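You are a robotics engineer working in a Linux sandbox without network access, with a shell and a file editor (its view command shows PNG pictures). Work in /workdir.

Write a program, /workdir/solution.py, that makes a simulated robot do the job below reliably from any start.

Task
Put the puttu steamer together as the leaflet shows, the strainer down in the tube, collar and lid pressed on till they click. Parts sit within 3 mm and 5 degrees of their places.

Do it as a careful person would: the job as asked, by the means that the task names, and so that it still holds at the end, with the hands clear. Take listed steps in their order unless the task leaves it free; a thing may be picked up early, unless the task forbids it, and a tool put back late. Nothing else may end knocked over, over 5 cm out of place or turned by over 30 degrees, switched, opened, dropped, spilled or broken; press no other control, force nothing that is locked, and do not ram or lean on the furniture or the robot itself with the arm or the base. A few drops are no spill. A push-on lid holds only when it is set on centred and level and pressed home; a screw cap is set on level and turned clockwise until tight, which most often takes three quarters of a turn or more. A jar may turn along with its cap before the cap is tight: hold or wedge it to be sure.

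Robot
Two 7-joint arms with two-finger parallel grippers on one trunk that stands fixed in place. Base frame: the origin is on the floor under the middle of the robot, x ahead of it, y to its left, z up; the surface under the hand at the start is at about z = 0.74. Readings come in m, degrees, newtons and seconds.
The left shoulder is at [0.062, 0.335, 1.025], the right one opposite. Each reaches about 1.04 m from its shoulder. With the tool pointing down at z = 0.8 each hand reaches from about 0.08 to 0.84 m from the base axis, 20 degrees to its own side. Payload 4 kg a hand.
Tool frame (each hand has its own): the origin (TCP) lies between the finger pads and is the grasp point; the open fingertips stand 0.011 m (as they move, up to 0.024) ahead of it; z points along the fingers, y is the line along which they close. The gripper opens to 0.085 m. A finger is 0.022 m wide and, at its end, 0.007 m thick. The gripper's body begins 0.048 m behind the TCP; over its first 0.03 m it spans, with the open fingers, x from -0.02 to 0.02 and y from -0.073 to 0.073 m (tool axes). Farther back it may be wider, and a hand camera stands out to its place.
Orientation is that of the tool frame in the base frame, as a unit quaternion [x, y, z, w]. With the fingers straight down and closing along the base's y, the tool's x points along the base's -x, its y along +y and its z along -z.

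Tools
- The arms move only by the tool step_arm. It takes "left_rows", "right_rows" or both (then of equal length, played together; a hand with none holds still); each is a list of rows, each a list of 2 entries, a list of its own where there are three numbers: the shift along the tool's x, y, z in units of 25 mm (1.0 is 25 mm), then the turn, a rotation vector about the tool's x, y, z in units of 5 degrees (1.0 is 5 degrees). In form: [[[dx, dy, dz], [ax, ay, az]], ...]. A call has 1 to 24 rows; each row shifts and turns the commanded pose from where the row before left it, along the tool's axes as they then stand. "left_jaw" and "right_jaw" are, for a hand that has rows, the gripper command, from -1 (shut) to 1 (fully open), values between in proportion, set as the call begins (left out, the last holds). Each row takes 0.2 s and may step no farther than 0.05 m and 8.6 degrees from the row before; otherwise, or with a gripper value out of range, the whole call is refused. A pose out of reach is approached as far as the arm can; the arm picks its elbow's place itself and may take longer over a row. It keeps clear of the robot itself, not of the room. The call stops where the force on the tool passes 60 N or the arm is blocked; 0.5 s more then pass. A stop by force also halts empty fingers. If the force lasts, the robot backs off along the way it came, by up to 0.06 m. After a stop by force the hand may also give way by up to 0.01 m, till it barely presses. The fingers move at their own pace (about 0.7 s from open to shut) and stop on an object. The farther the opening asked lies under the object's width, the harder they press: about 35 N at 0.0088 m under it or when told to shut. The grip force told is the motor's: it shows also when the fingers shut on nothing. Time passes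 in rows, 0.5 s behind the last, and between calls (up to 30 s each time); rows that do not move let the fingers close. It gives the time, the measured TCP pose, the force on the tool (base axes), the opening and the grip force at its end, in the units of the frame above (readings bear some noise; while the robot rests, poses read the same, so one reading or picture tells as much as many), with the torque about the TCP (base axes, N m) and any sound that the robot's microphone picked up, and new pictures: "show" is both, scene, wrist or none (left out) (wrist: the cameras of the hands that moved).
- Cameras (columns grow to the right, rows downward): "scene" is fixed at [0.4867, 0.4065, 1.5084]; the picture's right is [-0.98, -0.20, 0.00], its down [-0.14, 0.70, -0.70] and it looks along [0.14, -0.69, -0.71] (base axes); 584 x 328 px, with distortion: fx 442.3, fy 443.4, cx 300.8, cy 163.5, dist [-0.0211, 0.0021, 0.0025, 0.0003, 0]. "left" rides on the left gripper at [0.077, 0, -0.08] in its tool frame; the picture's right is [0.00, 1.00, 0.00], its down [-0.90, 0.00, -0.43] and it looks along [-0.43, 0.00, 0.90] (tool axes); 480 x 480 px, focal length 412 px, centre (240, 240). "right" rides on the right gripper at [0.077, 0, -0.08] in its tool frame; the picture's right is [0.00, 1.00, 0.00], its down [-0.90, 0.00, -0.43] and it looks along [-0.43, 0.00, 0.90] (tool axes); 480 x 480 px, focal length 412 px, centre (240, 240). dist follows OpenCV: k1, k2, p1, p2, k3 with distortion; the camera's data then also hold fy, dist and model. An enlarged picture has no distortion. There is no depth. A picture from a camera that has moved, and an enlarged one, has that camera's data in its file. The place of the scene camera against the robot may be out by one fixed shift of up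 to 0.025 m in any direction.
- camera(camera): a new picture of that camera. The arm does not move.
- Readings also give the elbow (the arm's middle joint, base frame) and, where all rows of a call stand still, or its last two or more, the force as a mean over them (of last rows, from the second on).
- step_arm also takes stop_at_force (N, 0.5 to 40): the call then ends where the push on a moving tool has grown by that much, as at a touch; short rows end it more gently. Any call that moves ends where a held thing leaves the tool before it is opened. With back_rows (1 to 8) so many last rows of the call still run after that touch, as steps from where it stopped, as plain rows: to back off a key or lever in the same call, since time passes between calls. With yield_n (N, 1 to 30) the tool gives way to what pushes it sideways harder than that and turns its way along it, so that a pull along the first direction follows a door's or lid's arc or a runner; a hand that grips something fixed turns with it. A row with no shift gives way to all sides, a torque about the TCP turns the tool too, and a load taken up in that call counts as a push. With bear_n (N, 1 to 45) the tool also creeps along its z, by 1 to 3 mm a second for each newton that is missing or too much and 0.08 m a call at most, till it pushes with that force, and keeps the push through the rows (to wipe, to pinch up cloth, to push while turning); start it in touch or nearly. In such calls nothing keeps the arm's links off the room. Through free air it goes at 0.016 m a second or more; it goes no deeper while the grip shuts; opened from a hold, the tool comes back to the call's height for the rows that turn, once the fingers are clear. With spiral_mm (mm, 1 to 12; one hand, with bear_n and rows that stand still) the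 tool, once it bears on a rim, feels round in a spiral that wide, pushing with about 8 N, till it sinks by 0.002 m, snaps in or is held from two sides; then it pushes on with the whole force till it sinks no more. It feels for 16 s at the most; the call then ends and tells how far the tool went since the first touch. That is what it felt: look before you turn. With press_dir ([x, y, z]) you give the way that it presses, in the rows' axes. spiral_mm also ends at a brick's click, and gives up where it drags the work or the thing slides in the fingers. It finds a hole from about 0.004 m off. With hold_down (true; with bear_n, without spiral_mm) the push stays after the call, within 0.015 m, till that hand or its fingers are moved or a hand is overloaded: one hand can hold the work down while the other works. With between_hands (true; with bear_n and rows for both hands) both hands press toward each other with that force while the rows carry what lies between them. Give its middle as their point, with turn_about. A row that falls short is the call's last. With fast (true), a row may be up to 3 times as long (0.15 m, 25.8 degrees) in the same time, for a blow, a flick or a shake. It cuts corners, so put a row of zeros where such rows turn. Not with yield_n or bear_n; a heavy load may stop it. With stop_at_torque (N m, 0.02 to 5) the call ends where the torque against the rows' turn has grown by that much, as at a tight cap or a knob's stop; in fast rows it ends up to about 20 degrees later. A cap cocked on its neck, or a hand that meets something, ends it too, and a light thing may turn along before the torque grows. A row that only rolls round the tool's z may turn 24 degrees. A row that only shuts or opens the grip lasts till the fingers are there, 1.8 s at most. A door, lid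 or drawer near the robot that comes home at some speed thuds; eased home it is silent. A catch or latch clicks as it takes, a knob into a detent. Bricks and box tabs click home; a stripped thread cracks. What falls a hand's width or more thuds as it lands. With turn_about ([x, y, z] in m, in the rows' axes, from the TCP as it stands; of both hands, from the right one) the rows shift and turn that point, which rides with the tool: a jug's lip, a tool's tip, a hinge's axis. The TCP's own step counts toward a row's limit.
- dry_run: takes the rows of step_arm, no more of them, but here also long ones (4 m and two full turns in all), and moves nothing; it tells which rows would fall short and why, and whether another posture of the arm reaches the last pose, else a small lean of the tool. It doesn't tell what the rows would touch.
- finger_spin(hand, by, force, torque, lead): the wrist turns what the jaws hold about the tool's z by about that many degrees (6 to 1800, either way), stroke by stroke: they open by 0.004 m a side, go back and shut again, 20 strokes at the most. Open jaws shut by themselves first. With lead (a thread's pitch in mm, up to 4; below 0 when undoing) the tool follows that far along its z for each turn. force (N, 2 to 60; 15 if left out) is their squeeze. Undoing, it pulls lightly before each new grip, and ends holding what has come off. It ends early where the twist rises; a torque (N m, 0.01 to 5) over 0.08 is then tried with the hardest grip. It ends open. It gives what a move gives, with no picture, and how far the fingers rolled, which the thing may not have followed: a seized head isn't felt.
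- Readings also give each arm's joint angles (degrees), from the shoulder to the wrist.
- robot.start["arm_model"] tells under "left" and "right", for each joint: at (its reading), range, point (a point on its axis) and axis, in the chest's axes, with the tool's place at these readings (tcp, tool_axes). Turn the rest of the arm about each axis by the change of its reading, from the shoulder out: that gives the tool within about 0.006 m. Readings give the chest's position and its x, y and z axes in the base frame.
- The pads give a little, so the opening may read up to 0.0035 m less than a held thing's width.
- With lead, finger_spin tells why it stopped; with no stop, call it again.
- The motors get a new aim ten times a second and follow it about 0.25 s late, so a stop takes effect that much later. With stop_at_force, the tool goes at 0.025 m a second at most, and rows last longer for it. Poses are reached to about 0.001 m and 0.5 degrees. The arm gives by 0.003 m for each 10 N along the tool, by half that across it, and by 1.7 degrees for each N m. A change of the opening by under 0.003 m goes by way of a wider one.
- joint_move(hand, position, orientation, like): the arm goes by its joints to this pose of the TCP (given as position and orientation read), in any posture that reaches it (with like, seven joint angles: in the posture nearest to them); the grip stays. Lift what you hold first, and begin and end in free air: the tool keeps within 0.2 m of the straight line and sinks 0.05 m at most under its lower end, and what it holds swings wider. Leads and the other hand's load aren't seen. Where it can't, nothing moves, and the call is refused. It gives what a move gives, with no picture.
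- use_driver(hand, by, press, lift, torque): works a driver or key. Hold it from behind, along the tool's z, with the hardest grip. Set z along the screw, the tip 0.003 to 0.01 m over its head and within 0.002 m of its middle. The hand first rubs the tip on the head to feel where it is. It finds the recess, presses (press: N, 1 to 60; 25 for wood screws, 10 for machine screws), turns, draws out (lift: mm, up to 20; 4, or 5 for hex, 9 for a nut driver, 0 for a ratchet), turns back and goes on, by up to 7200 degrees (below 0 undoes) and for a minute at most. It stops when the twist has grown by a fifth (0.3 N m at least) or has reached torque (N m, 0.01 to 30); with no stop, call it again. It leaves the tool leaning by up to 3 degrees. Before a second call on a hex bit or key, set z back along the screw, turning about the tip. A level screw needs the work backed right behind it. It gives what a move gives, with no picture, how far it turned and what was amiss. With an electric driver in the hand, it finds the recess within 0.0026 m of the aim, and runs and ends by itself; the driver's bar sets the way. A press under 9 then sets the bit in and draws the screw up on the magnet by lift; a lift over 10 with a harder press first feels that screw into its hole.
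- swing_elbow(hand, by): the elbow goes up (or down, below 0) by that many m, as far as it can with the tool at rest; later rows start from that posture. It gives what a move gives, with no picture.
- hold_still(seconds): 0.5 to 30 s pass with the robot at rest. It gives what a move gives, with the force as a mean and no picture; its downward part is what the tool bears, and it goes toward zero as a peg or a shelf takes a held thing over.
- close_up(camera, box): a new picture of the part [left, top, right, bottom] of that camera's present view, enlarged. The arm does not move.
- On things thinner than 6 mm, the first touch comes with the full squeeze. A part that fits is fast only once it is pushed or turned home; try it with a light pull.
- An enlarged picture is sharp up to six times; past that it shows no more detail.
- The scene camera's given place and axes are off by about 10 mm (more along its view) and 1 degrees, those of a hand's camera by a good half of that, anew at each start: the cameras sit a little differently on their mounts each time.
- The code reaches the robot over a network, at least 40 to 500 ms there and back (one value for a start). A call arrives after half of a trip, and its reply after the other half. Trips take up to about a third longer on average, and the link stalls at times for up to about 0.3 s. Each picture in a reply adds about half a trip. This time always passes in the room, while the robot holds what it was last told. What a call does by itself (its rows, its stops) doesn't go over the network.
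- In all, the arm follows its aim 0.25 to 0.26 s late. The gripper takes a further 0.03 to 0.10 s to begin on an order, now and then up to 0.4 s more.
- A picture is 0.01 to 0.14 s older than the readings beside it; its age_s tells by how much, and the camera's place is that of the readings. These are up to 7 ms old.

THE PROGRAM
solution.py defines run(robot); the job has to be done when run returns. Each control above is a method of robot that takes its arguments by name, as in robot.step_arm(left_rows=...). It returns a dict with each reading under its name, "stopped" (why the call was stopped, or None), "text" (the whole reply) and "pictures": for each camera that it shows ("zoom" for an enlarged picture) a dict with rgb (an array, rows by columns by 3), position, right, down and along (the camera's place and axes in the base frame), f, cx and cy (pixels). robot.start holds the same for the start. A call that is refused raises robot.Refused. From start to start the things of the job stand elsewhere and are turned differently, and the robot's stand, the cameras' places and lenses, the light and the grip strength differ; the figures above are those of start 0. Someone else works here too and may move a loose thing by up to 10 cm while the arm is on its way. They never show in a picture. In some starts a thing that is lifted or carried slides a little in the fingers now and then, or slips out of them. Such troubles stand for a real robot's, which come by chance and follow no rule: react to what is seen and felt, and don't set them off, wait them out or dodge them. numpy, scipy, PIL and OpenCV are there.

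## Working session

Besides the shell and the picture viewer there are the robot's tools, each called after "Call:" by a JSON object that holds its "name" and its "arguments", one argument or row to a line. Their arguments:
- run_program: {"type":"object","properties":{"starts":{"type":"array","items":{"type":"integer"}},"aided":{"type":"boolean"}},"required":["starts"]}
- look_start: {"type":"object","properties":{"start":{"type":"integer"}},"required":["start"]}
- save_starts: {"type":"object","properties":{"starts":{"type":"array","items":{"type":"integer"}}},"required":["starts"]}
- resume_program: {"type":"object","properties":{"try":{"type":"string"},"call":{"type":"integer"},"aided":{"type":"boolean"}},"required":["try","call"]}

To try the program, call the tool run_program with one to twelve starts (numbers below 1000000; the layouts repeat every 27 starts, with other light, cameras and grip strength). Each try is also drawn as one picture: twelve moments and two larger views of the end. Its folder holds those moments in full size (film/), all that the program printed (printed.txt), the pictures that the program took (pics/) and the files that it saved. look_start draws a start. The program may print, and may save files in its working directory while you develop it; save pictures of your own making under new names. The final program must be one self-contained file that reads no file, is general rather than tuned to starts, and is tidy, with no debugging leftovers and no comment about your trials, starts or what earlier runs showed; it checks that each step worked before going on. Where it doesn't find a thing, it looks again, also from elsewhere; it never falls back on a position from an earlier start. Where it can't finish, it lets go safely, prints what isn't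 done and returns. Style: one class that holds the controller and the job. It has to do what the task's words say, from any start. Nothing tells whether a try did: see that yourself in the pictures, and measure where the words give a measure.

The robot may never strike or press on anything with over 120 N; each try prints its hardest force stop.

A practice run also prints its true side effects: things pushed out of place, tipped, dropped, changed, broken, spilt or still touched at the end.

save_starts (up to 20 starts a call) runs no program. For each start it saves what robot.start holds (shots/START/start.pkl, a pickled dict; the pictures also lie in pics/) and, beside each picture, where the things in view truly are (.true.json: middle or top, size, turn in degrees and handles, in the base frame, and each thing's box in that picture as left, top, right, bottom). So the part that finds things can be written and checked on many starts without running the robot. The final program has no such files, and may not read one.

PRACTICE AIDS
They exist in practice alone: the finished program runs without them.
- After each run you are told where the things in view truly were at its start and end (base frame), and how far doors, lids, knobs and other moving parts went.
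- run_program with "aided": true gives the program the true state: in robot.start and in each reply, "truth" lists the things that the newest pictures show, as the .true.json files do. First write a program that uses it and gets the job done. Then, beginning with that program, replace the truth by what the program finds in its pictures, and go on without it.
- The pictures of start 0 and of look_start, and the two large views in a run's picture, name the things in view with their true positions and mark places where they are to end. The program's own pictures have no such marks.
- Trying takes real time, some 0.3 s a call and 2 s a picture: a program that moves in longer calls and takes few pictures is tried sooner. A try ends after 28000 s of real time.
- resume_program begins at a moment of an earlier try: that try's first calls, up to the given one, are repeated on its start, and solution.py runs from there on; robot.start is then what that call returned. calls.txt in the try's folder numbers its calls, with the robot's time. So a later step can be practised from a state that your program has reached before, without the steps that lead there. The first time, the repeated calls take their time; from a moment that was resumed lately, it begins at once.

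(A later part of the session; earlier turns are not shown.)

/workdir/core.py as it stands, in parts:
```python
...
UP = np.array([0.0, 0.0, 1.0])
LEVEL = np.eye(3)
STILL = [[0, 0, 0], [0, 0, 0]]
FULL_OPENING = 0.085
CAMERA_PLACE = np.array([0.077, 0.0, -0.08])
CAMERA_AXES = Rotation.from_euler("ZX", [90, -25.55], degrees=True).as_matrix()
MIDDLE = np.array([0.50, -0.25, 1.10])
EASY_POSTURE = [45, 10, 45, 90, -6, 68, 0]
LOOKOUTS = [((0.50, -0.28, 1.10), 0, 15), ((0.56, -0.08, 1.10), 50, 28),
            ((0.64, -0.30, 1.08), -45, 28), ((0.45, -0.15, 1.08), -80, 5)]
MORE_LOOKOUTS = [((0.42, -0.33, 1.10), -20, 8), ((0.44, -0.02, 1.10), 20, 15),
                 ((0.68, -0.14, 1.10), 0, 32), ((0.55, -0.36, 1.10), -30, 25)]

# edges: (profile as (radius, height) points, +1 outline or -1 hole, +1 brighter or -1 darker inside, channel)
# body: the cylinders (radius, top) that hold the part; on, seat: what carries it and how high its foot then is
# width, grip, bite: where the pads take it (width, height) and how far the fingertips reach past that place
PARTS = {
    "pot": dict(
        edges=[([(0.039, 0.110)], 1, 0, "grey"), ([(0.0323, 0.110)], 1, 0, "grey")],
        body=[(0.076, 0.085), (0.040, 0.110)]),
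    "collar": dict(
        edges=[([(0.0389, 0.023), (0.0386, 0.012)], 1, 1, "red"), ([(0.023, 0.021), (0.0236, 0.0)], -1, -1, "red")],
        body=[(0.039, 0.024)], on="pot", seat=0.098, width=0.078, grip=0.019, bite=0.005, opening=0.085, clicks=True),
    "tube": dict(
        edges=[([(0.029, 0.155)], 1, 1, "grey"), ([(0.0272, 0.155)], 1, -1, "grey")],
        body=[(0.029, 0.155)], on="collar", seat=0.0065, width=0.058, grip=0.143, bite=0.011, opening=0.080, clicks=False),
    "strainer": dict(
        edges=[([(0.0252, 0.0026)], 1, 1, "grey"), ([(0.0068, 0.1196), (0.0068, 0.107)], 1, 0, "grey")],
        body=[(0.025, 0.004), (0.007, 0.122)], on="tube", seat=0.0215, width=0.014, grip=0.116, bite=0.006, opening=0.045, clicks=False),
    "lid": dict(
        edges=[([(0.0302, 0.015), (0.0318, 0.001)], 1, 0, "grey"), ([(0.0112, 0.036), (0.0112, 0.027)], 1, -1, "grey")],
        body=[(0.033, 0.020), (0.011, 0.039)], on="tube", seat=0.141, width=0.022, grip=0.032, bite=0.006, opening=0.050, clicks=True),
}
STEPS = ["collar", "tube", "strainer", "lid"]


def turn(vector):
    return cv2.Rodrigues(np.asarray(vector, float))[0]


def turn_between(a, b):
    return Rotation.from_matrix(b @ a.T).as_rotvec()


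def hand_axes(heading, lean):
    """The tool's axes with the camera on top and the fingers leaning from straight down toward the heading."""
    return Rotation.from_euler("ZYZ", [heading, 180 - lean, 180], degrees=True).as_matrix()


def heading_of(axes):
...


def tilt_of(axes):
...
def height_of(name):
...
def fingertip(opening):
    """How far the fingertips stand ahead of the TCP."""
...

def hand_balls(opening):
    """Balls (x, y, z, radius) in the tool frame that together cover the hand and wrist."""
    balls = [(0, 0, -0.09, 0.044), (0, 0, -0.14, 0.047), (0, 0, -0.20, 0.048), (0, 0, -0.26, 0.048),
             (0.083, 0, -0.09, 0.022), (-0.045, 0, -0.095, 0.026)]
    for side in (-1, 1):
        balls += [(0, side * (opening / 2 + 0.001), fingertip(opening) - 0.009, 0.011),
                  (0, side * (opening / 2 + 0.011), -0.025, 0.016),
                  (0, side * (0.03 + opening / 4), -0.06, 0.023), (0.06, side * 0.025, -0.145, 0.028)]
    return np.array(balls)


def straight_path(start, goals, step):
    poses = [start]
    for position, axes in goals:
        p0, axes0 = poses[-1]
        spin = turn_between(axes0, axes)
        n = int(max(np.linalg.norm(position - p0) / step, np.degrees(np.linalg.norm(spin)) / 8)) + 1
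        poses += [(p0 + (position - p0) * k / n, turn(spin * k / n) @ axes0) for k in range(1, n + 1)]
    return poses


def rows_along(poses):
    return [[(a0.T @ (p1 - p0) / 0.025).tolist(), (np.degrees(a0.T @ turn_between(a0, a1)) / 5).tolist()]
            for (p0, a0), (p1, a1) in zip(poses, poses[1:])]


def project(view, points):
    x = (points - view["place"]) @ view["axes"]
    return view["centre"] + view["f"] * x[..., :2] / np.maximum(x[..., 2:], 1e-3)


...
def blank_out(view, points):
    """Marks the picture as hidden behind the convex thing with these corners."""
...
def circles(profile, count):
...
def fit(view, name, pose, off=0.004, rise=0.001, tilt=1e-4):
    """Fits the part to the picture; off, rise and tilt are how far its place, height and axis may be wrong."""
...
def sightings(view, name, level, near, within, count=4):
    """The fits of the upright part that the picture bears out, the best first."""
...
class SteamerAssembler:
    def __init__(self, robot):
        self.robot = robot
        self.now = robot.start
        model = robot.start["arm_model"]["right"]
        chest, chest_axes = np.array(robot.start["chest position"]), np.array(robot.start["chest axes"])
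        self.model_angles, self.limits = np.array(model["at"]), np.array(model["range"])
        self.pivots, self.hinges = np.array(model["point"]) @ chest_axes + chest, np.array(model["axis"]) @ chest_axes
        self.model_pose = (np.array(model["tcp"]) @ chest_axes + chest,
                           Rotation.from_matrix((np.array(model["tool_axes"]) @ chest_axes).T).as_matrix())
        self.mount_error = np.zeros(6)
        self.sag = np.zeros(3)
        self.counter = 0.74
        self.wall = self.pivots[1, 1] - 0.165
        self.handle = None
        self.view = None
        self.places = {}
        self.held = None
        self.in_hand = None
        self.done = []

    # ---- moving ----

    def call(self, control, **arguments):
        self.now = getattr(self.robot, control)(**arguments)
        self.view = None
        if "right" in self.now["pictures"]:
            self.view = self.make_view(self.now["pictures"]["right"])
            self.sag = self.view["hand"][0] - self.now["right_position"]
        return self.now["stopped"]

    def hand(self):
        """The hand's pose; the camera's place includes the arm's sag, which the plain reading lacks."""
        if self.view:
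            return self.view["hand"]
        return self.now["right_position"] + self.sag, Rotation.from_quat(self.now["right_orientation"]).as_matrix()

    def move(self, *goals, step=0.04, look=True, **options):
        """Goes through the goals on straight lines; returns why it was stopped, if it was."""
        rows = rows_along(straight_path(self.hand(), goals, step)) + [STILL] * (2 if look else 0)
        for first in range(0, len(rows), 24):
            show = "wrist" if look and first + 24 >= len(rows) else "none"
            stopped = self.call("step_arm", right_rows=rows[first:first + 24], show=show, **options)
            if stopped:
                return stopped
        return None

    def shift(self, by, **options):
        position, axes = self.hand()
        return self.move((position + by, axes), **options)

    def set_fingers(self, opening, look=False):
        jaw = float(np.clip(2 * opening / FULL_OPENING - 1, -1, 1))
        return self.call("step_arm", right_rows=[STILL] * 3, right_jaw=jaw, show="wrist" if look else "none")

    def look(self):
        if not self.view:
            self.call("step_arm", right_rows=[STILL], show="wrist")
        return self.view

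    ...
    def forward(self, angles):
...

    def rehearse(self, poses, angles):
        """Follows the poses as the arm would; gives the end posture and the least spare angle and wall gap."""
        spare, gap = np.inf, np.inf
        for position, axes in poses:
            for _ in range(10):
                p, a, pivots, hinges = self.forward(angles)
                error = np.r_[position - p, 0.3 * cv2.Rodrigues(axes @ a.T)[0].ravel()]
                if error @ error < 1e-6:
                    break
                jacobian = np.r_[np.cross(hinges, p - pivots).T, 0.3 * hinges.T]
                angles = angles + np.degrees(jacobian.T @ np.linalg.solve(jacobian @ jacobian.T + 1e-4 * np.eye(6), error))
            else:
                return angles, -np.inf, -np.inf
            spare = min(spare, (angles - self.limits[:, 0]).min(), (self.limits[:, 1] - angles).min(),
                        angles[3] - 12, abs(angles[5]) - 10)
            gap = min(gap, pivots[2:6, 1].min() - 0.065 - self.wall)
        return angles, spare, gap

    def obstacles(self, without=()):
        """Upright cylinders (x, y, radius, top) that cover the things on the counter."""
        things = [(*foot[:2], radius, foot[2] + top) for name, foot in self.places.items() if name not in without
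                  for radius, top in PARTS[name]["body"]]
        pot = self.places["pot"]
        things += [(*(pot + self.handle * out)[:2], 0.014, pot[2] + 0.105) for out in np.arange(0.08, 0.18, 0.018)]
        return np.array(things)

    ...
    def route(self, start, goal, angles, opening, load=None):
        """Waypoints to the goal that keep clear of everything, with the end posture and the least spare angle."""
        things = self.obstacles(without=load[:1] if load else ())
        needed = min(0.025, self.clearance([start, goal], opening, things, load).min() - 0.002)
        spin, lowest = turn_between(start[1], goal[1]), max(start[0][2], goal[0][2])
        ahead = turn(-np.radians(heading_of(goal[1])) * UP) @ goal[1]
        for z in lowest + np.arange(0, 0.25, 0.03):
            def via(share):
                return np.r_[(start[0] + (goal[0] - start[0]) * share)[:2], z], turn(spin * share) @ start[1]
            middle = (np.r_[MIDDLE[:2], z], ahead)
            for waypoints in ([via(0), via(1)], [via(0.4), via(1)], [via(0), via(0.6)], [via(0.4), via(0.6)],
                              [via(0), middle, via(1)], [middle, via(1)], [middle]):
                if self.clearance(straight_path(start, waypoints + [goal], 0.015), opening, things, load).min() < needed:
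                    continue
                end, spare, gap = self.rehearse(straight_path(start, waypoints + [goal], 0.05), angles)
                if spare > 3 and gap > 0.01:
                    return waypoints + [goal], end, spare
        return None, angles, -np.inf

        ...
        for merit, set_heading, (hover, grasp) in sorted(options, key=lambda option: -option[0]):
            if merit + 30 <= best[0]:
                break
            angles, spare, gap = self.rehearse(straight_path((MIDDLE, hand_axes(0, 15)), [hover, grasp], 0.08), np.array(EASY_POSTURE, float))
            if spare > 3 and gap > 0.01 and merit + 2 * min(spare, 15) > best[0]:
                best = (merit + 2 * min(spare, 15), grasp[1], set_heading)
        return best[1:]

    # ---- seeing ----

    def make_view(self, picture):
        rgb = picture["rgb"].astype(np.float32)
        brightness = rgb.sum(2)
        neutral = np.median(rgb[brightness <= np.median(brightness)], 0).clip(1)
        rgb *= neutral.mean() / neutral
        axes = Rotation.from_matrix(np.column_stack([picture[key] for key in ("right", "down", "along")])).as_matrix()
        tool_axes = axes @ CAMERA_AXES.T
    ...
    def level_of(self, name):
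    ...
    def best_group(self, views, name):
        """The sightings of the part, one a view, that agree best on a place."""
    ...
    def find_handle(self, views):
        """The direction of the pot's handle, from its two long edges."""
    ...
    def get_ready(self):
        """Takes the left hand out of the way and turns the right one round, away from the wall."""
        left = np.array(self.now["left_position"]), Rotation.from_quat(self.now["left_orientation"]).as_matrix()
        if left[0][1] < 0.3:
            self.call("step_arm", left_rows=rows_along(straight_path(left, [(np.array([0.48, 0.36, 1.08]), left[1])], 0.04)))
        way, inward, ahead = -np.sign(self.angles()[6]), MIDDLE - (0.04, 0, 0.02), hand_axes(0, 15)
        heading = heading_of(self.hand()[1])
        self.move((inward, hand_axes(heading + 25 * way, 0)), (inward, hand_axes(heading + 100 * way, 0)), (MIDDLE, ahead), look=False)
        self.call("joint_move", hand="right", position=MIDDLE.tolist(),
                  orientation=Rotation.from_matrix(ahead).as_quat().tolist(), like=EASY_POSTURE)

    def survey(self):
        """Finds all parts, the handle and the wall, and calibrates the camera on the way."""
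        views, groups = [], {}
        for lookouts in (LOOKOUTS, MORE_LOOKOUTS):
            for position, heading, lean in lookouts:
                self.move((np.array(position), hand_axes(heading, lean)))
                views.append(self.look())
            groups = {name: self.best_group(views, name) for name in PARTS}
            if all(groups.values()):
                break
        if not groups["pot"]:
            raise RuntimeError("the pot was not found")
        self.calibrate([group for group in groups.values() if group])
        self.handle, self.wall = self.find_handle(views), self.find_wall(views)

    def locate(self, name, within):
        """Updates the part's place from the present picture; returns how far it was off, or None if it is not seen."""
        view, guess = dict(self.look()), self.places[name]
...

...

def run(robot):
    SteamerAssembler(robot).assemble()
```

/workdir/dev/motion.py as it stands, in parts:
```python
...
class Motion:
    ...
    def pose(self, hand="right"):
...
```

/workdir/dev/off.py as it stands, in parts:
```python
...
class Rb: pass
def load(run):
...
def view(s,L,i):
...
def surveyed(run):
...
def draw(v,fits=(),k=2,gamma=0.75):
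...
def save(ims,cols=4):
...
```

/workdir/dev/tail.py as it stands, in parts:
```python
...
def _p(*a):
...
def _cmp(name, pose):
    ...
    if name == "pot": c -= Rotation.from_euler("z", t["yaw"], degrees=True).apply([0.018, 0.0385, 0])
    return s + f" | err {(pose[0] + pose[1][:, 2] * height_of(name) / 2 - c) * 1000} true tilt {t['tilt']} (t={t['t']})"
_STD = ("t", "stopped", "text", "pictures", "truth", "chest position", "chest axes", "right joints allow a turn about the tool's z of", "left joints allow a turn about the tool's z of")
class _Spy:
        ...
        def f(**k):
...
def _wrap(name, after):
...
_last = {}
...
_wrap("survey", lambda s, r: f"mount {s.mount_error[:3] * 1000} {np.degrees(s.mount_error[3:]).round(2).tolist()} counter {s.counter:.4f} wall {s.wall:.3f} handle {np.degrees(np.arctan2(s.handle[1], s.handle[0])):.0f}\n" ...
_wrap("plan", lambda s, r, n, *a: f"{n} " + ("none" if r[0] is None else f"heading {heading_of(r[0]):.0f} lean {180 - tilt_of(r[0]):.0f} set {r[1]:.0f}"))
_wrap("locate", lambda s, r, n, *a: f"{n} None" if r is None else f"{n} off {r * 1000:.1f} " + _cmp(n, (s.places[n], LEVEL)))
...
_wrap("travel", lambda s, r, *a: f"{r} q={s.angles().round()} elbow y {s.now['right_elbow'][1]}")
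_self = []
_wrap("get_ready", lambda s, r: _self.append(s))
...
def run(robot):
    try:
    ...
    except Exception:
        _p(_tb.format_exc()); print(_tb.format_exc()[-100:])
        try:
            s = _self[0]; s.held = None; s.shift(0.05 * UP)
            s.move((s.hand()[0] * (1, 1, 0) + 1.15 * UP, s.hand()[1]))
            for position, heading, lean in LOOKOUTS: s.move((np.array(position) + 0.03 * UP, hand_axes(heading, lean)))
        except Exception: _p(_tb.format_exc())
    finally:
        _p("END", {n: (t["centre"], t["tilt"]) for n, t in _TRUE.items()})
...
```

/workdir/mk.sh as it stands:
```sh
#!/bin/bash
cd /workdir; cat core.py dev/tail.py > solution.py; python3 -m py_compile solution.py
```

```bash
cd /workdir/dev; cat > t9.py <<'EOF'
from off import *
L,s=surveyed('008_start8')
ims=[]
# most oblique views of the pot
c=[]
for i,l in enumerate(L):
    if i and l['pic'] is not None:
        v=view(s,L,i); d=s.places['pot']+.06*UP-v['place']; u=project(v,s.places['pot']+.06*UP+s.handle*.05)
        if (u>60).all() and (u<420).all() and d@v['axes'][:,2]>0: c.append((np.degrees(np.arctan2(np.hypot(*d[:2]),-d[2])),i))
c.sort(reverse=True); print(c[:6])
for _,i in c[:2]:
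    v=view(s,L,i); im=draw(v,k=2,gamma=.6)
    for r,z in [(.075,.045),(.072,.062),(.06,.082),(.042,.095),(.039,.11)]:
        for u in project(v,circles([(r,z)],60)[0]+s.places['pot']): cv2.circle(im,tuple(((u+.5)*2).astype(int).tolist()),1,(0,255,0),-1)
    for t in np.linspace(0,1,12):
        for side in(-.01,.01):
            u=project(v,s.places['pot']+s.handle*(.085+.087*t)+(.072+.02*t)*UP+side*np.cross(UP,s.handle)); cv2.circle(im,tuple(((u+.5)*2).astype(int).tolist()),1,(255,0,0),-1)
    u=np.clip((project(v,s.places['pot']+.06*UP+s.handle*.04)*2).astype(int),300,660); ims.append(im[u[1]-300:u[1]+300,u[0]-300:u[0]+300])
for i in (51,):
    v=view(s,L,i); ims.append(cv2.resize(draw(v,k=2),(600,600)))
L,s=surveyed('008_start0'); i=max(i for i,l in enumerate(L) if l.get('args') and l['reply']['right_width']>.02 and l['reply']['right_width']<.024 and i<57 and l['pic'] is not None); print(i)
ims.append(cv2.resize(draw(view(s,L,i),k=2),(600,600)))
save(ims,2)
EOF
python3 t9.py
```

```text
[(np.float64(19.42049080347429), 22), (np.float64(19.00052597789039), 21), (np.float64(18.276481401093555), 20), (np.float64(17.049283580793766), 19), (np.float64(16.221460788929296), 18), (np.float64(14.939664913502432), 23)]
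56
```

View /workdir/dev/v.png

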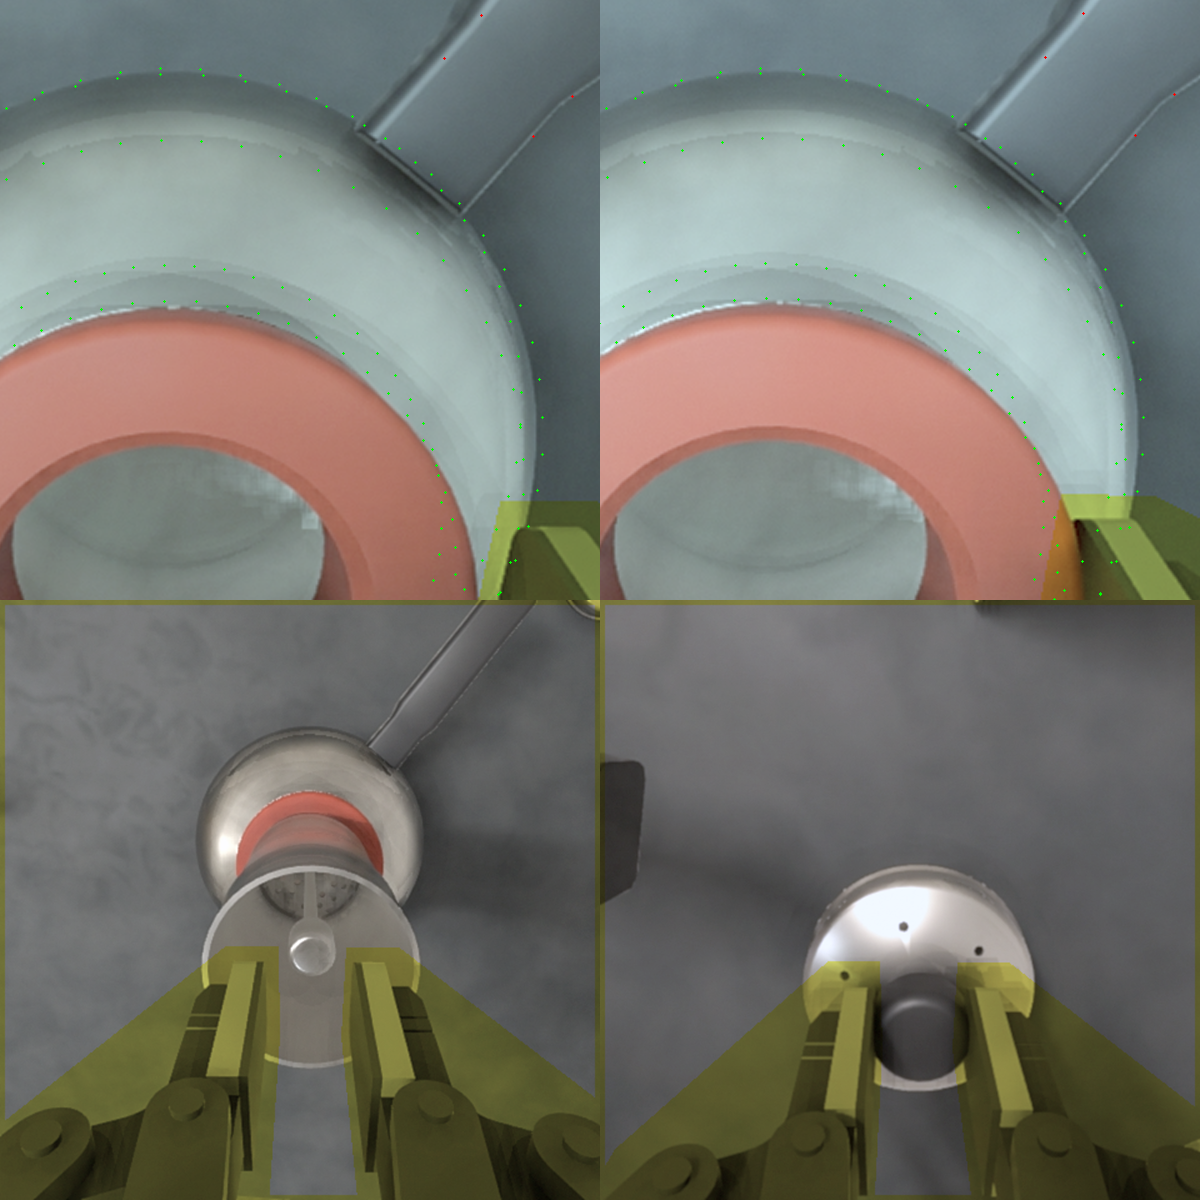

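```bash
cd /workdir; python3 - <<'EOF'
s=open('core.py').read()
def sub(a,b,new):
    global s
    i=s.index(a); j=s.index(b,i) if b else len(s); s=s[:i]+new+s[j:]

sub('# edges: (profile','def turn(vector)','''# edges: (profile as (radius, height) points, +1 outline or -1 hole, +1 brighter or -1 darker inside, channel)
# body: the cylinders (radius, top) that hold the part; on, seat: what carries it and how high its foot then is
# width, tips, opening: how wide it is where the pads take it, the fingertips' height there and their opening before
# span: the opening that puts both fingertips on its top; leans: how far the hand may lean while it sets the part in
PARTS = {
    "pot": dict(
        edges=[([(0.039, 0.110)], 1, 0, "grey"), ([(0.0323, 0.110)], 1, 0, "grey")],
        body=[(0.076, 0.060), (0.068, 0.075), (0.056, 0.090), (0.040, 0.110)]),
    "collar": dict(
        edges=[([(0.0389, 0.023), (0.0386, 0.012)], 1, 1, "red"), ([(0.023, 0.021), (0.0236, 0.0)], -1, -1, "red")],
        body=[(0.039, 0.024)], on="pot", seat=0.098, clicks=True,
        width=0.078, tips=0.013, opening=0.085, span=0.055, leans=55),
    "tube": dict(
        edges=[([(0.029, 0.155)], 1, 1, "grey"), ([(0.0272, 0.155)], 1, -1, "grey")],
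        body=[(0.029, 0.155)], on="collar", seat=0.0065, clicks=False,
        width=0.058, tips=0.128, opening=0.080, span=0.049, leans=45),
    "strainer": dict(
        edges=[([(0.0252, 0.0026)], 1, 1, "grey"), ([(0.0068, 0.1196), (0.0068, 0.107)], 1, 0, "grey")],
        body=[(0.025, 0.004), (0.007, 0.122)], on="tube", seat=0.0215, clicks=False,
        width=0.014, tips=0.104, opening=0.045, span=0.0, leans=20),
    "lid": dict(
        edges=[([(0.0302, 0.015), (0.0318, 0.001)], 1, 0, "grey"), ([(0.0112, 0.036), (0.0112, 0.027)], 1, -1, "grey")],
        body=[(0.033, 0.020), (0.011, 0.039)], on="tube", seat=0.141, clicks=True,
        width=0.022, tips=0.023, opening=0.050, span=0.0, leans=55),
}
STEPS = ["collar", "tube", "strainer", "lid"]


class Setback(Exception):
    """A step did not work and has to begin again."""


''')

sub('def hand_balls','def straight_path','''def hand_balls(opening):
    """Balls (x, y, z, radius) in the tool frame that together cover the hand and wrist."""
    balls = [(0, 0, -0.09, 0.044), (0, 0, -0.14, 0.047), (0, 0, -0.20, 0.048), (0, 0, -0.26, 0.048),
             (0.083, 0, -0.09, 0.022), (-0.045, 0, -0.095, 0.026)]
    for side in (-1, 1):
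        balls += [(x, side * (opening / 2 + 0.004), fingertip(opening) - back, 0.0065)
                  for x in (-0.0055, 0.0055) for back in (0.0055, 0.018)]
        balls += [(0, side * (opening / 2 + 0.011), -0.025, 0.016), (0, side * (0.03 + opening / 4), -0.06, 0.023),
                  (0.06, side * 0.025, -0.145, 0.028)]
    return np.array(balls)


def part_balls(name, pose):
    """Points on the part's body, as balls of no size."""
    profile = [(radius, share * top) for radius, top in PARTS[name]["body"] for share in (0, 0.5, 1)]
    return np.pad(circles(profile, 10).reshape(-1, 3) @ pose[1].T + pose[0], ((0, 0), (0, 1)))


def touch_pose(point, axes, opening):
    """The hand's pose that has the fingertips on the vertical through the point, their lower edge at its height."""
    return point + 0.011 * abs(axes[2, 0]) * UP - axes[:, 2] * fingertip(opening), axes


def grasp_pose(name, foot, axes):
    part = PARTS[name]
    position = touch_pose(foot + part["tips"] * UP, axes, part["width"])[0]
    return position + 0.008 * axes[:, 2] * (1, 1, 0), axes


''')

sub('        self.view = None\n        self.places','    def hand(self)','''        self.view = None
        self.places = {}
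        self.held = None
        self.in_hand = None
        self.clicks = 0
        self.done = []

    # ---- moving ----

    def call(self, control, **arguments):
        """Works a control and takes in its readings, sounds and picture; returns why it was stopped, if it was."""
        self.now = getattr(self.robot, control)(**arguments)
        heard = self.now.get("heard", "")
        self.clicks += heard.count("snap") - heard.count("pop")
        self.view = None
        if "right" in self.now["pictures"]:
            self.view = self.make_view(self.now["pictures"]["right"])
            self.sag = self.view["hand"][0] - self.now["right_position"]
        if self.held and self.now["right_width"] < PARTS[self.held]["width"] - 0.006:
            lost, self.held = self.held, None
            raise Setback(f"the {lost} slipped out of the fingers")
        return self.now["stopped"]

''')

sub('    def move(self','    def look(self)','''    def move(self, *goals, step=0.04, look=True, **options):
        """Goes through the goals on straight lines; returns whether a touch that was asked for ended the move."""
        rows = rows_along(straight_path(self.hand(), goals, step)) + [STILL] * (2 if look else 0)
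        for first in range(0, len(rows), 24):
            show = "wrist" if look and first + 24 >= len(rows) else "none"
            stopped = self.call("step_arm", right_rows=rows[first:first + 24], show=show, **options)
            if stopped and "stop_at_force" not in options:
                raise Setback(f"the arm was {stopped}")
            if stopped:
                return True
        return False

    def shift(self, by, **options):
        position, axes = self.hand()
        return self.move((position + by, axes), **options)

    def set_fingers(self, opening, look=False):
        self.call("step_arm", right_rows=[STILL] * 3, right_jaw=jaw_for(opening), show="wrist" if look else "none")

''')
s=s.replace('''def hand_balls(opening):''','''def jaw_for(opening):
    return float(np.clip(2 * opening / FULL_OPENING - 1, -1, 1))


def hand_balls(opening):''')

sub('    def obstacles(self','        spin, lowest','''    def obstacles(self, without=None):
        """Upright cylinders (x, y, radius, bottom, top) that cover the things on the counter."""
        things = [(*foot[:2], radius, foot[2], foot[2] + top) for name, foot in self.places.items() if name != without
                  for radius, top in PARTS[name]["body"]]
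        for out, height in zip(np.linspace(0.08, 0.172, 10), np.linspace(0.071, 0.092, 10)):
            x, y, z = self.places["pot"] + self.handle * out + height * UP
            things.append((x, y, 0.012, z - 0.013, z + 0.008))
        return np.array(things)

    def clearance(self, poses, balls, things):
        """The least gap between the balls, which ride with the hand through the poses, and the things or the wall."""
        positions, axes = np.array([p for p, _ in poses]), np.array([a for _, a in poses])
        centres = positions[:, None] + balls[:, :3] @ axes.transpose(0, 2, 1)
        side = np.linalg.norm(centres[:, :, None, :2] - things[:, :2], axis=3) - things[:, 2]
        over = np.maximum(centres[:, :, None, 2] - things[:, 4], things[:, 3] - centres[:, :, None, 2])
        gaps = np.where((side > 0) & (over > 0), np.hypot(side, over), np.maximum(side, over)).min(2)
        return (np.minimum(gaps, centres[..., 1] - self.wall) - balls[:, 3]).min()

    def route(self, goal, opening):
        """Waypoints to the goal that keep the arm, the hand and its load clear of everything, or None."""
        start, things, balls = self.hand(), self.obstacles(without=self.held), hand_balls(opening)
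        if self.held:
            balls = np.r_[balls, part_balls(self.held, self.in_hand)]
        needed = min(0.025, self.clearance([start], balls, things) - 0.002, self.clearance([goal], balls, things) - 0.002)
''')
sub('                if self.clearance(straight_path(start, waypoints','    # ---- seeing','''                if self.clearance(straight_path(start, waypoints + [goal], 0.015), balls, things) < needed:
                    continue
                if self.rehearse(straight_path(start, waypoints + [goal], 0.05), self.now["right_joint angles"]) > 3:
                    return waypoints + [goal]
        return None

    def travel(self, goal, opening=None):
        """Goes to the goal round all obstacles and sets the fingers on the way."""
        widest = max(self.now["right_width"], opening or 0)
        waypoints = self.route(goal, widest)
        if waypoints is None:
            self.call("swing_elbow", hand="right", by=0.15)
            waypoints = self.route(goal, widest)
        if waypoints is None:
            raise Setback("the arm has no free way")
        self.move(*waypoints, **({} if opening is None else {"right_jaw": jaw_for(opening)}))

    def ease(self, poses):
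        """The least spare angle, up to 15 degrees, with which the arm gets from its easy posture through the poses."""
        return min(self.rehearse(straight_path((MIDDLE, hand_axes(0, 15)), poses, 0.08), EASY_POSTURE), 15)

    def seat_of(self, name):
        return self.places[PARTS[name]["on"]] + PARTS[name]["seat"] * UP

    def mouth_of(self, name):
        base = PARTS[name]["on"]
        return self.places[base] + height_of(base) * UP

    def stand_off(self, name, axes):
        """Where the held part's foot waits so that the camera sees the whole mouth past it."""
        camera = grasp_pose(name, 0.06 * UP, axes)[0] + axes @ CAMERA_PLACE
        ray = axes @ CAMERA_AXES @ (0, -0.3, 1)
        return self.mouth_of(name) + 0.06 * UP - camera + ray * camera[2] / ray[2]

    def best_heading(self, lean, way_for):
        """The heading at the pot that is easiest on the arm for the poses that way_for(axes) gives, and its ease."""
        outward = self.places["pot"] - self.pivots[1]
        best = (-np.inf, 0)
        for heading in np.degrees(np.arctan2(outward[1], outward[0])) + np.array([0, -25, 25, -50, 50, -75, 75]):
            way = way_for(hand_axes(heading, lean))
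            if best[0] < 15 and self.clearance(way, hand_balls(FULL_OPENING)[:6], self.obstacles()) > 0.005:
                best = max(best, (self.ease(way), heading), key=lambda option: option[0])
        return best

    def plan(self, name):
        """Picks the hand's axes and way in for taking the part, and its heading for setting it in with the same lean."""
        part, foot = PARTS[name], self.places[name]
        things, options = self.obstacles(without=name), []
        for lean in range(0, part["leans"] + 1, 5):
            set_ease, set_heading = self.best_heading(lean, lambda axes: [
                grasp_pose(name, place, axes) for place in (self.stand_off(name, axes), self.mouth_of(name), self.seat_of(name))])
            for heading in range(-135, 136, 15) if set_ease > 3 else ():
                position, axes = grasp_pose(name, foot, hand_axes(heading, lean))
                for slant in {0, lean, lean + 20}:
                    back = -hand_axes(heading, slant)[:, 2]
                    way = straight_path((position + 0.085 * back, axes), [(position, axes)], 0.01)
                    gap = self.clearance(way, hand_balls(part["opening"]), things)
                    load_gap = self.clearance(way[:-1], part_balls(name, (axes.T @ (foot - position), axes.T)), things)
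                    merit = 1500 * min(gap, 0.02) + 500 * min(load_gap, 0.01) + 2 * set_ease
                    merit -= 20 * abs(lean - 10) / part["leans"] + 0.04 * abs(heading) + 0.1 * slant
                    if gap > 0.001 and load_gap > -0.003:
                        options.append((merit, [way[0], way[-1]], (axes, back, set_heading)))
        best = (-np.inf, None)
        for merit, way, choice in sorted(options, key=lambda option: -option[0]):
            ease = self.ease(way) if merit + 30 > best[0] else 0
            if ease > 3 and merit + 2 * ease > best[0]:
                best = (merit + 2 * ease, choice)
        if best[1] is None:
            raise Setback(f"there is no safe way to take the {name}")
        return best[1]

''')
sub('    def rehearse(self','    def obstacles','''    def rehearse(self, poses, angles):
        """Follows the poses as the arm would; gives the least spare angle, or none if it fails or meets the wall."""
        spare, angles = np.inf, np.array(angles, float)
        for position, axes in poses:
            for _ in range(10):
                p, a, pivots, hinges = self.forward(angles)
                error = np.r_[position - p, 0.3 * cv2.Rodrigues(axes @ a.T)[0].ravel()]
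                if error @ error < 1e-6:
                    break
                jacobian = np.r_[np.cross(hinges, p - pivots).T, 0.3 * hinges.T]
                angles = angles + np.degrees(jacobian.T @ np.linalg.solve(jacobian @ jacobian.T + 1e-4 * np.eye(6), error))
            else:
                return 0
            if pivots[2:6, 1].min() < self.wall + 0.075:
                return 0
            spare = min(spare, (angles - self.limits[:, 0]).min(), (self.limits[:, 1] - angles).min(),
                        angles[3] - 12, abs(angles[5]) - 10)
        return spare

''')
s=s.replace("-np.sign(self.angles()[6])",'-np.sign(self.now["right_joint angles"][6])')
s=s.replace('''        if not groups["pot"]:
            raise RuntimeError("the pot was not found")''','''        if not groups["pot"]:
            raise Setback("the pot was not found")''')

sub('    def locate(self','def run(robot)','''    def clear_view(self, name):
        """The present picture without what the load and the taller things hide of the part."""
        view = dict(self.look())
        if self.held:
            foot, axes = self.held_pose()
            for radius, top in PARTS[self.held]["body"]:
                blank_out(view, circles([(radius + 0.002, 0), (radius + 0.002, top)], 24).reshape(-1, 3) @ axes.T + foot)
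        above = self.level_of(name) + height_of(name)
        for x, y, radius, bottom, top in self.obstacles(without=name):
            points = circles([(radius, max(bottom, above)), (radius, top)], 16).reshape(-1, 3) + (x, y, 0)
            if top > above + 0.01 and ((points - view["place"]) @ view["axes"][:, 2]).min() > 0.01:
                blank_out(view, points)
        return view

    def put_at(self, name, place):
        """Notes the part's place; what is already put together moves as one."""
        stack = ["pot"] + self.done
        for other in stack if name in stack else ():
            self.places[other] = np.r_[place[:2], self.places[other][2]]
        self.places[name] = place

    def locate(self, name):
        """Updates the part's place from the present picture; returns how far it was off, or infinity if it is not seen."""
        guess = self.places[name]
        seen = sightings(self.clear_view(name), name, self.level_of(name), guess, 0.13)
        seen = [f for f in seen if np.linalg.norm(f["pose"][0] - guess) < 0.003] or seen
        if not seen:
            return np.inf
        self.put_at(name, seen[0]["pose"][0])
        return np.linalg.norm(self.places[name][:2] - guess[:2])

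    def search(self, name):
        """Looks for the part from the lookouts till two of them agree on its place."""
        hanging = np.linalg.norm(self.in_hand[0]) if self.held else 0
        lowest = self.obstacles(without=self.held)[:, 4].max() + hanging + 0.06
        views, group = [], []
        for (x, y, z), heading, lean in LOOKOUTS + MORE_LOOKOUTS:
            goal = (np.array([x, y, max(z, lowest)]), hand_axes(heading, lean))
            if len(group) < 2 and self.route(goal, FULL_OPENING):
                self.travel(goal, None if self.held else FULL_OPENING)
                views.append(self.clear_view(name))
                group = self.best_group(views, name)
        if not group:
            raise Setback(f"the {name} was not found")
        self.put_at(name, np.mean([f["pose"][0] for f in group], 0))
        if name in ["pot"] + self.done:
            self.handle = self.find_handle(views)

    def held_pose(self):
        position, axes = self.hand()
        return position + axes @ self.in_hand[0], axes @ self.in_hand[1]

    def hold_at(self, pose):
        position, axes = self.hand()
        self.in_hand = axes.T @ (pose[0] - position), axes.T @ pose[1]

    def check_hold(self):
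        """Measures anew how the held part sits in the fingers, where it may have slid or swung."""
        view, (foot, axes) = self.look(), self.held_pose()
        grip, hinge = foot + axes[:, 2] * (PARTS[self.held]["tips"] + 0.005), self.hand()[1][:, 1]
        best = None
        for slide, swing in [(slide, swing) for slide in (0, 0.007, 0.014) for swing in (0, -0.1, 0.1)]:
            guess = grip + turn(hinge * swing) @ (foot - grip) - slide * UP, turn(hinge * swing) @ axes
            found = fit(view, self.held, guess, rise=0.005, tilt=0.05)
            if best is None or found["merits"].sum() > best["merits"].sum() + 0.1:
                best = found
            if best["merits"][0] > 0.75 and best["merits"][1] > 0.4:
                break
        if best["merits"][0] > 0.5:
            self.hold_at(best["pose"])

    # ---- the job ----

    def hand_pose_for(self, foot, heading=None):
        """The hand's pose that has the held part upright with its foot there."""
        axes, axis = self.hand()[1], self.held_pose()[1][:, 2]
        axes = turn(np.cross(axis, UP)) @ axes
        if heading is not None:
            axes = turn(np.radians(heading - heading_of(axes)) * UP) @ axes
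        return foot - axes @ self.in_hand[0], axes

    def reach_for(self, name, axes, back):
        """Brings the open fingers round the part, looking on the way; returns whether it stayed where it was."""
        part = PARTS[name]
        near = 0.008 + (height_of(name) - part["tips"]) * back[2] + 0.6 * part["width"] * np.hypot(*back[:2])
        self.travel(grasp_pose(name, self.places[name] + 0.085 * back, axes), part["opening"])
        off = self.locate(name)
        if off == np.inf:
            self.search(name)
        for out in (near + 0.004, near, near):
            goal = grasp_pose(name, self.places[name] + out * back, axes)
            if off < 0.008 and abs((goal[0] - self.hand()[0]) @ axes[:, 1]) + 0.2 * np.linalg.norm(goal[0] - self.hand()[0]) > 0.002:
                self.move(goal)
                off = self.locate(name)
        if off > 0.008:
            return False
        touched = self.move(grasp_pose(name, self.places[name], axes), step=0.004, stop_at_force=4)
        if touched or 0.005 < self.locate(name) < np.inf:
            self.shift(0.05 * back)
            return False
        return True

    def take(self, name):
        """Picks the part up; returns the heading for setting it in."""
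        if name not in self.places:
            self.search(name)
        for _ in range(4):
            axes, back, set_heading = self.plan(name)
            if self.reach_for(name, axes, back):
                self.set_fingers(0, look=True)
                if abs(self.now["right_width"] - PARTS[name]["width"]) < 0.004:
                    self.held = name
                    self.hold_at((self.places[name], LEVEL))
                    self.check_hold()
                    self.shift(0.05 * back, step=0.015)
                    self.check_hold()
                    return set_heading
                self.set_fingers(PARTS[name]["opening"])
                self.shift(0.05 * back)
        raise Setback(f"the {name} could not be taken")

    def find_mouth(self, name, heading):
        """Carries the part to where the camera sees the mouth that it goes into, and measures both."""
        base = PARTS[name]["on"]
        for _ in range(4):
            axes = self.hand_pose_for(0, heading)[1]
            self.travel(self.hand_pose_for(self.stand_off(name, axes), heading))
            self.check_hold()
            off = self.locate(base)
            if off < 0.015:
                return
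            if off == np.inf:
                self.search(base)
        raise Setback(f"the {base} is not to be seen")

    def centre_over(self, point):
        """Brings the held part's foot over the point; corrections are halved, as part of each miss is chance."""
        self.move(self.hand_pose_for(point + 0.015 * UP), step=0.02)
        self.check_hold()
        for share in (0.7, 0.5, 0.5):
            foot = self.held_pose()[0]
            self.move(self.hand_pose_for(np.r_[(foot + share * (point - foot))[:2], point[2] + 0.004]), step=0.01)
            self.check_hold()
            if np.linalg.norm((self.held_pose()[0] - point)[:2]) < 0.001:
                break

    def lower_in(self, name):
        """Lowers the held part onto its seat; where it catches on the rim, it tries again a little to the side."""
        mouth, seat = self.mouth_of(name), self.seat_of(name)
        for side in [0, 0] + [0.0025 * turn(angle * UP)[0] for angle in np.radians([0, 180, 60, 240, 120, 300])]:
            self.centre_over(mouth + side)
            touched = self.shift((seat[2] - 0.008 - self.held_pose()[0][2]) * UP, step=0.003, stop_at_force=3)
            self.check_hold()
            short = self.held_pose()[0][2] - seat[2]
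            if touched and short < 0.6 * (mouth[2] - seat[2]) + 0.001:
                return short
            self.shift((mouth[2] + 0.01 - self.held_pose()[0][2]) * UP, step=0.01)
            if not touched:
                break
        raise Setback(f"the {name} does not go in")

    def let_go(self):
        part, self.held = PARTS[self.held], None
        self.set_fingers(part["width"] + min(0.012, 0.5 * part["width"]))
        self.shift(0.045 * UP, step=0.015)

    def press_on(self, name, force):
        """Presses on the part's top with the fingertips; returns how far above its place that top is felt."""
        top, span = self.seat_of(name) + height_of(name) * UP, PARTS[name]["span"]
        heading = self.best_heading(5, lambda axes: [touch_pose(top + 0.03 * UP, axes, span)])[1]
        self.travel(touch_pose(top + 0.03 * UP, hand_axes(heading, 5), span), span)
        position, axes = touch_pose(top, hand_axes(heading, 5), span)
        if self.move((position - 0.006 * UP, axes), step=0.003, stop_at_force=3):
            self.shift(-0.026 * UP, step=0.0012, stop_at_force=force)
        short = self.hand()[0][2] - position[2]
        self.shift(0.045 * UP, step=0.015)
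        return short

    def is_home(self, name, short):
        """Whether the part has clicked if it should, and is seen or felt to sit in its place."""
        if PARTS[name]["clicks"] and self.clicks <= sum(PARTS[other]["clicks"] for other in self.done):
            return False
        seat = self.seat_of(name)
        found = fit(self.look(), name, (seat, LEVEL), rise=0.005, tilt=0.05)
        if found["merits"][0] < 0.5:
            return abs(short) < 0.003
        return np.linalg.norm(found["pose"][0] + found["pose"][1][:, 2] * height_of(name) - seat - height_of(name) * UP) < 0.004

    def set_in(self, name, heading):
        self.find_mouth(name, heading)
        short = self.lower_in(name)
        if PARTS[name]["clicks"] and self.clicks <= sum(PARTS[other]["clicks"] for other in self.done):
            self.shift(-0.024 * UP, step=0.0011, stop_at_force=14)
        self.let_go()
        self.places[name] = self.seat_of(name)
        for force in (14, 22, 30):
            if self.is_home(name, short):
                return
            short = self.press_on(name, force if PARTS[name]["clicks"] else force / 4)
        if not self.is_home(name, short):
            raise Setback(f"the {name} is not home")

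    def put_down(self):
        """Stands the held part where it was taken from."""
        place = self.places[self.held]
        self.travel(self.hand_pose_for(place + 0.04 * UP))
        self.check_hold()
        self.move(self.hand_pose_for(place - 0.008 * UP), step=0.003, stop_at_force=3)
        self.let_go()

    def assemble(self):
        self.get_ready()
        self.survey()
        for _ in range(len(STEPS) + 4):
            if self.done == STEPS:
                break
            name = STEPS[len(self.done)]
            try:
                self.set_in(name, self.take(name))
                self.done.append(name)
            except Setback as setback:
                print(setback)
                if self.held:
                    self.put_down()
                self.places.pop(name, None)
                self.shift(0.05 * UP)
        self.travel((MIDDLE + (-0.04, 0, 0.03), hand_axes(0, 15)))
        if self.done != STEPS:
            print("not done:", STEPS[len(self.done):])


''')
open('core.py','w').write(s)

t=open('dev/tail.py').read()
i=t.index('_wrap("plan"'); j=t.index('_self = []')
t=t[:i]+'''_wrap("plan", lambda s, r, n, *a: f"{n} heading {heading_of(r[0]):.0f} lean {180 - tilt_of(r[0]):.0f} slant {np.degrees(np.arccos(r[1][2])):.0f} set {r[2]:.0f}")
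_wrap("locate", lambda s, r, n, *a: f"{n} None" if r == np.inf else f"{n} off {r * 1000:.1f} " + _cmp(n, (s.places[n], LEVEL)))
_m = lambda n: f" m {(_last[n]['merits'] * 100).astype(int)} sh {(_last[n]['shown'] * 100).astype(int)}"
_wrap("check_hold", lambda s, r, *a: f"{s.in_hand[0] * 1000} " + _cmp(s.held, s.held_pose()) + _m(s.held))
_wrap("travel", lambda s, r, *a: f"q={np.round(s.now['right_joint angles'])} elbow y {s.now['right_elbow'][1]}")
_wrap("is_home", lambda s, r, n, short: f"{n} {r} clicks {s.clicks} short {short * 1000:.1f} d={(_last[n]['pose'][0] - s.seat_of(n)) * 1000} " + _cmp(n, _last[n]["pose"]) + _m(n))
_wrap("lower_in", lambda s, r, n: f"{n} short {r * 1000:.1f}")
_wrap("press_on", lambda s, r, n, f: f"{n} short {r * 1000:.1f}")
_wrap("search", lambda s, r, n: f"{n} " + _cmp(n, (s.places[n], LEVEL)))
_print = print
def print(*a, **k):
    if "file" not in k: _p("PRINT", *a)
    _print(*a, **k)
'''+t[j:]
t=t.replace(" (t={t['t']})","").replace('true tilt','tt').replace('_tb.format_exc()[-100:]','_tb.format_exc()[-200:]')
t=t.replace('''        try:
            s = _self[0]; s.held = None; s.shift(0.05 * UP)
            s.move((s.hand()[0] * (1, 1, 0) + 1.15 * UP, s.hand()[1]))
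            for position, heading, lean in LOOKOUTS: s.move((np.array(position) + 0.03 * UP, hand_axes(heading, lean)))
        except Exception: _p(_tb.format_exc())''','')
open('dev/tail.py','w').write(t)
EOF
./mk.sh; cd dev; cat > t10.py <<'EOF'
from off import *
import time,json,pickle
# plan every layout from the true places
for i in range(27):
    r=Rb(); r.start=pickle.load(open(f'/workdir/shots/{i}/start.pkl','rb')); s=SteamerAssembler(r); th={}
    for c in ['scene','left','right']:
        for t in json.load(open(f'/workdir/shots/{i}/pics/000_{c}.true.json'))['things']: th[t['name']]=t
    for k,n in {"steamer pot": "pot", "steamer tube": "tube", "strainer": "strainer", "rubber collar": "collar", "steamer lid": "lid"}.items():
        t=[t for m,t in th.items() if m.endswith(k)]
        if not t: continue
        t=t[0]; c=np.array(t['centre']); c[2]=.74
        if n=='pot': c-=turn(np.radians(t['yaw'])*UP)@(.018,.0385,0); s.handle=turn(np.radians(t['yaw']+55)*UP)[:,0]
        s.places[n]=c
    st=[t for m,t in th.items() if m.endswith('ball stem')]
    s.wall=(st[0]['centre'][1] if st else .068)-.568+.012
    o=f'{i:2d}'; t0=time.time()
    for n in STEPS:
        if n in s.places:
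            try: a,b,h=s.plan(n); o+=f" | {n[:3]} h{heading_of(a):4.0f} l{180-tilt_of(a):2.0f} s{np.degrees(np.arccos(b[2])):2.0f} set{h:4.0f}"
            except Setback as e: o+=' | FAIL '+n
        s.places[n]=s.seat_of(n); s.done.append(n)
    print(o,f'{time.time()-t0:.1f}s')
EOF
python3 t10.py
```

```text
 0 | col h -30 l15 s 0 set  16 | tub h   0 l10 s 0 set  16 | str h   0 l10 s 0 set  16 | lid h  45 l10 s 0 set  16 6.7s
 1 | col h -45 l20 s 0 set  16 | tub h   0 l10 s 0 set  16 | str h   0 l10 s 0 set  16 | lid h   0 l10 s 0 set  16 6.7s
 2 | col h  15 l10 s 0 set   9 | tub h   0 l10 s 0 set   9 | str h   0 l10 s 0 set   9 | lid h   0 l10 s 0 set   9 7.1s
 3 | col h  45 l10 s 0 set   6 | tub h   0 l10 s10 set   6 | str h   0 l10 s 0 set   6 | lid h   0 l10 s 0 set   6 6.9s
 4 | col h   0 l 5 s 0 set  16 | tub h   0 l15 s15 set  16 | str h   0 l10 s 0 set  16 | lid h   0 l10 s 0 set  16 7.3s
 5 | col h  90 l10 s 0 set  19 | tub h  15 l15 s 0 set  19 | str h   0 l10 s 0 set  19 | lid h   0 l10 s 0 set  19 7.2s
 6 | col h   0 l10 s 0 set  10 | tub h   0 l10 s 0 set  10 | str h   0 l10 s 0 set  10 | lid h   0 l10 s 0 set  10 6.7s
 7 | col h -75 l10 s 0 set  11 | tub h   0 l10 s 0 set  11 | str h   0 l10 s 0 set  11 | lid h -30 l15 s 0 set  11 7.1s
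 8 | col h -45 l10 s 0 set   4 | tub h   0 l10 s 0 set   4 | str h   0 l10 s 0 set   4 | lid h -15 l10 s10 set   4 7.2s
 9 | col h-120 l10 s 0 set  15 | tub h   0 l10 s 0 set  15 | str h   0 l10 s 0 set  15 | lid h   0 l10 s 0 set  15 6.9s
10 | col h  15 l10 s 0 set  17 | tub h   0 l10 s 0 set  17 | str h   0 l10 s 0 set  17 | lid h -60 l10 s 0 set  17 7.2s
11 | col h   0 l 0 s 0 set  17 | tub h   0 l10 s 0 set  17 | str h   0 l10 s 0 set  17 | lid h   0 l10 s 0 set  17 8.2s
12 | col h-105 l10 s 0 set  16 | tub h   0 l10 s 0 set  16 | str h   0 l10 s 0 set  16 | lid h -45 l10 s 0 set  16 8.0s
13 | col h -90 l10 s 0 set  21 | tub h   0 l10 s 0 set  21 | str h   0 l10 s 0 set  21 | lid h   0 l10 s 0 set  21 6.9s
14 | col h -45 l10 s 0 set  15 | tub h  15 l10 s10 set  15 | str h   0 l10 s 0 set  15 | lid h -45 l20 s 0 set  15 7.5s
15 | col h   0 l10 s 0 set  19 | tub h   0 l10 s 0 set  19 | str h   0 l10 s 0 set  19 | lid h   0 l 5 s 0 set  19 7.8s
16 | col h -90 l10 s 0 set  12 | tub h   0 l10 s 0 set  12 | str h   0 l10 s 0 set  12 | lid h   0 l10 s 0 set  12 8.2s
17 | col h  45 l10 s 0 set  17 | tub h   0 l10 s 0 set  17 | str h   0 l10 s 0 set  17 | lid h   0 l10 s 0 set  17 7.7s
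18 | col h -60 l10 s 0 set  22 | tub h   0 l10 s 0 set  22 | str h -15 l10 s 0 set  22 | lid h   0 l10 s 0 set  22 7.6s
19 | col h  30 l 5 s 0 set  10 | tub h   0 l10 s 0 set  10 | str h   0 l10 s 0 set  10 | lid h   0 l10 s 0 set  10 8.3s
20 | col h   0 l10 s 0 set  15 | tub h   0 l10 s 0 set  15 | str h   0 l10 s 0 set  15 | lid h -15 l10 s 0 set  15 7.6s
21 | col h  60 l10 s 0 set  14 | tub h   0 l10 s 0 set  14 | str h   0 l10 s 0 set  14 | lid h   0 l10 s 0 set  14 7.8s
22 | col h -45 l10 s 0 set  11 | tub h   0 l10 s 0 set  11 | str h   0 l15 s 0 set  11 | lid h  15 l20 s 0 set  11 8.2s
23 | col h  15 l10 s 0 set  18 | tub h  15 l10 s 0 set  18 | str h   0 l10 s 0 set  18 | lid h -60 l25 s 0 set  18 6.9s
24 | col h  75 l10 s 0 set  20 | tub h   0 l10 s 0 set  20 | str h   0 l10 s 0 set  20 | lid h   0 l10 s 0 set  20 7.9s
25 | col h  15 l10 s 0 set  18 | tub h   0 l10 s 0 set  18 | str h   0 l10 s 0 set  18 | lid h   0 l10 s 0 set  18 7.7s
26 | col h -90 l10 s 0 set  14 | tub h   0 l10 s 0 set  14 | str h   0 l10 s 0 set  14 | lid h   0 l10 s 0 set  14 7.4s
```

```bash
cd /workdir; sed -i 's/tips=0.104/tips=0.108/; s/min(0.012, 0.5 \* part\["width"\])/min(0.012, 0.4 * part["width"])/' core.py; ./mk.sh; cat > dev/sum.py <<'EOF'
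import sys,glob,re,ast,numpy as np
# one line per run: outcome from truth + notable events
for d in sorted(glob.glob(f'/workdir/runs/{sys.argv[1]}_start*'),key=lambda x:int(x.split('start')[1])):
    try: T=open(d+'/dev.txt').read().split('\n')
    except FileNotFoundError: continue
    ev=[]; n=0
    for l in T:
        m=re.match(r'\[(\d+)\]',l)
        if m: n=m.group(1)
        if 'heard:' in l: ev.append(f"{n}:{l.split('heard: ')[1]}")
        if l.startswith('PRINT'): ev.append(f"{n}:!{l[6:60]}")
        if 'Error' in l: ev.append(l[:60])
        w=l.split()
        if w[:1]==['plan']: ev.append('|'+w[1][:3].upper()+f"{w[3]}/{w[5]}")
        if w[:1]==['locate'] and (w[2]=='None' or float(w[3])>3): ev.append(f"{n}:loc-{w[1][:3]}-{w[2] if w[2]=='None' else w[3]}")
        if w[:1]==['lower_in']: ev.append(f"in{w[3]}")
        if w[:1]==['press_on']: ev.append(f"press{w[3]}")
        if w[:1]==['search']: ev.append(f"{n}:search")
        if 'saf=3' in l and 'rows=24' not in l: ev.append('v')
        if w[:1]==['is_home'] and w[2]=='False': ev.append(f"{n}:nothome(c{w[4]})")
    e=[l for l in T if l.startswith('END')]; ok='?'
    if e:
        E=ast.literal_eval(e[0][4:]); Z=dict(collar=.850,tube=.922,strainer=.927,lid=1.005)
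        ok='OK ' if all(k in E and abs(E[k][0][2]-z)<.0021 and E[k][1]<3 and np.hypot(*np.subtract(E[k][0][:2],E['collar'][0][:2]))<.0031 for k,z in Z.items()) else 'BAD'
    print(d.split('start')[1],ok,' '.join(ev))
EOF
```

```text
(no output)
```

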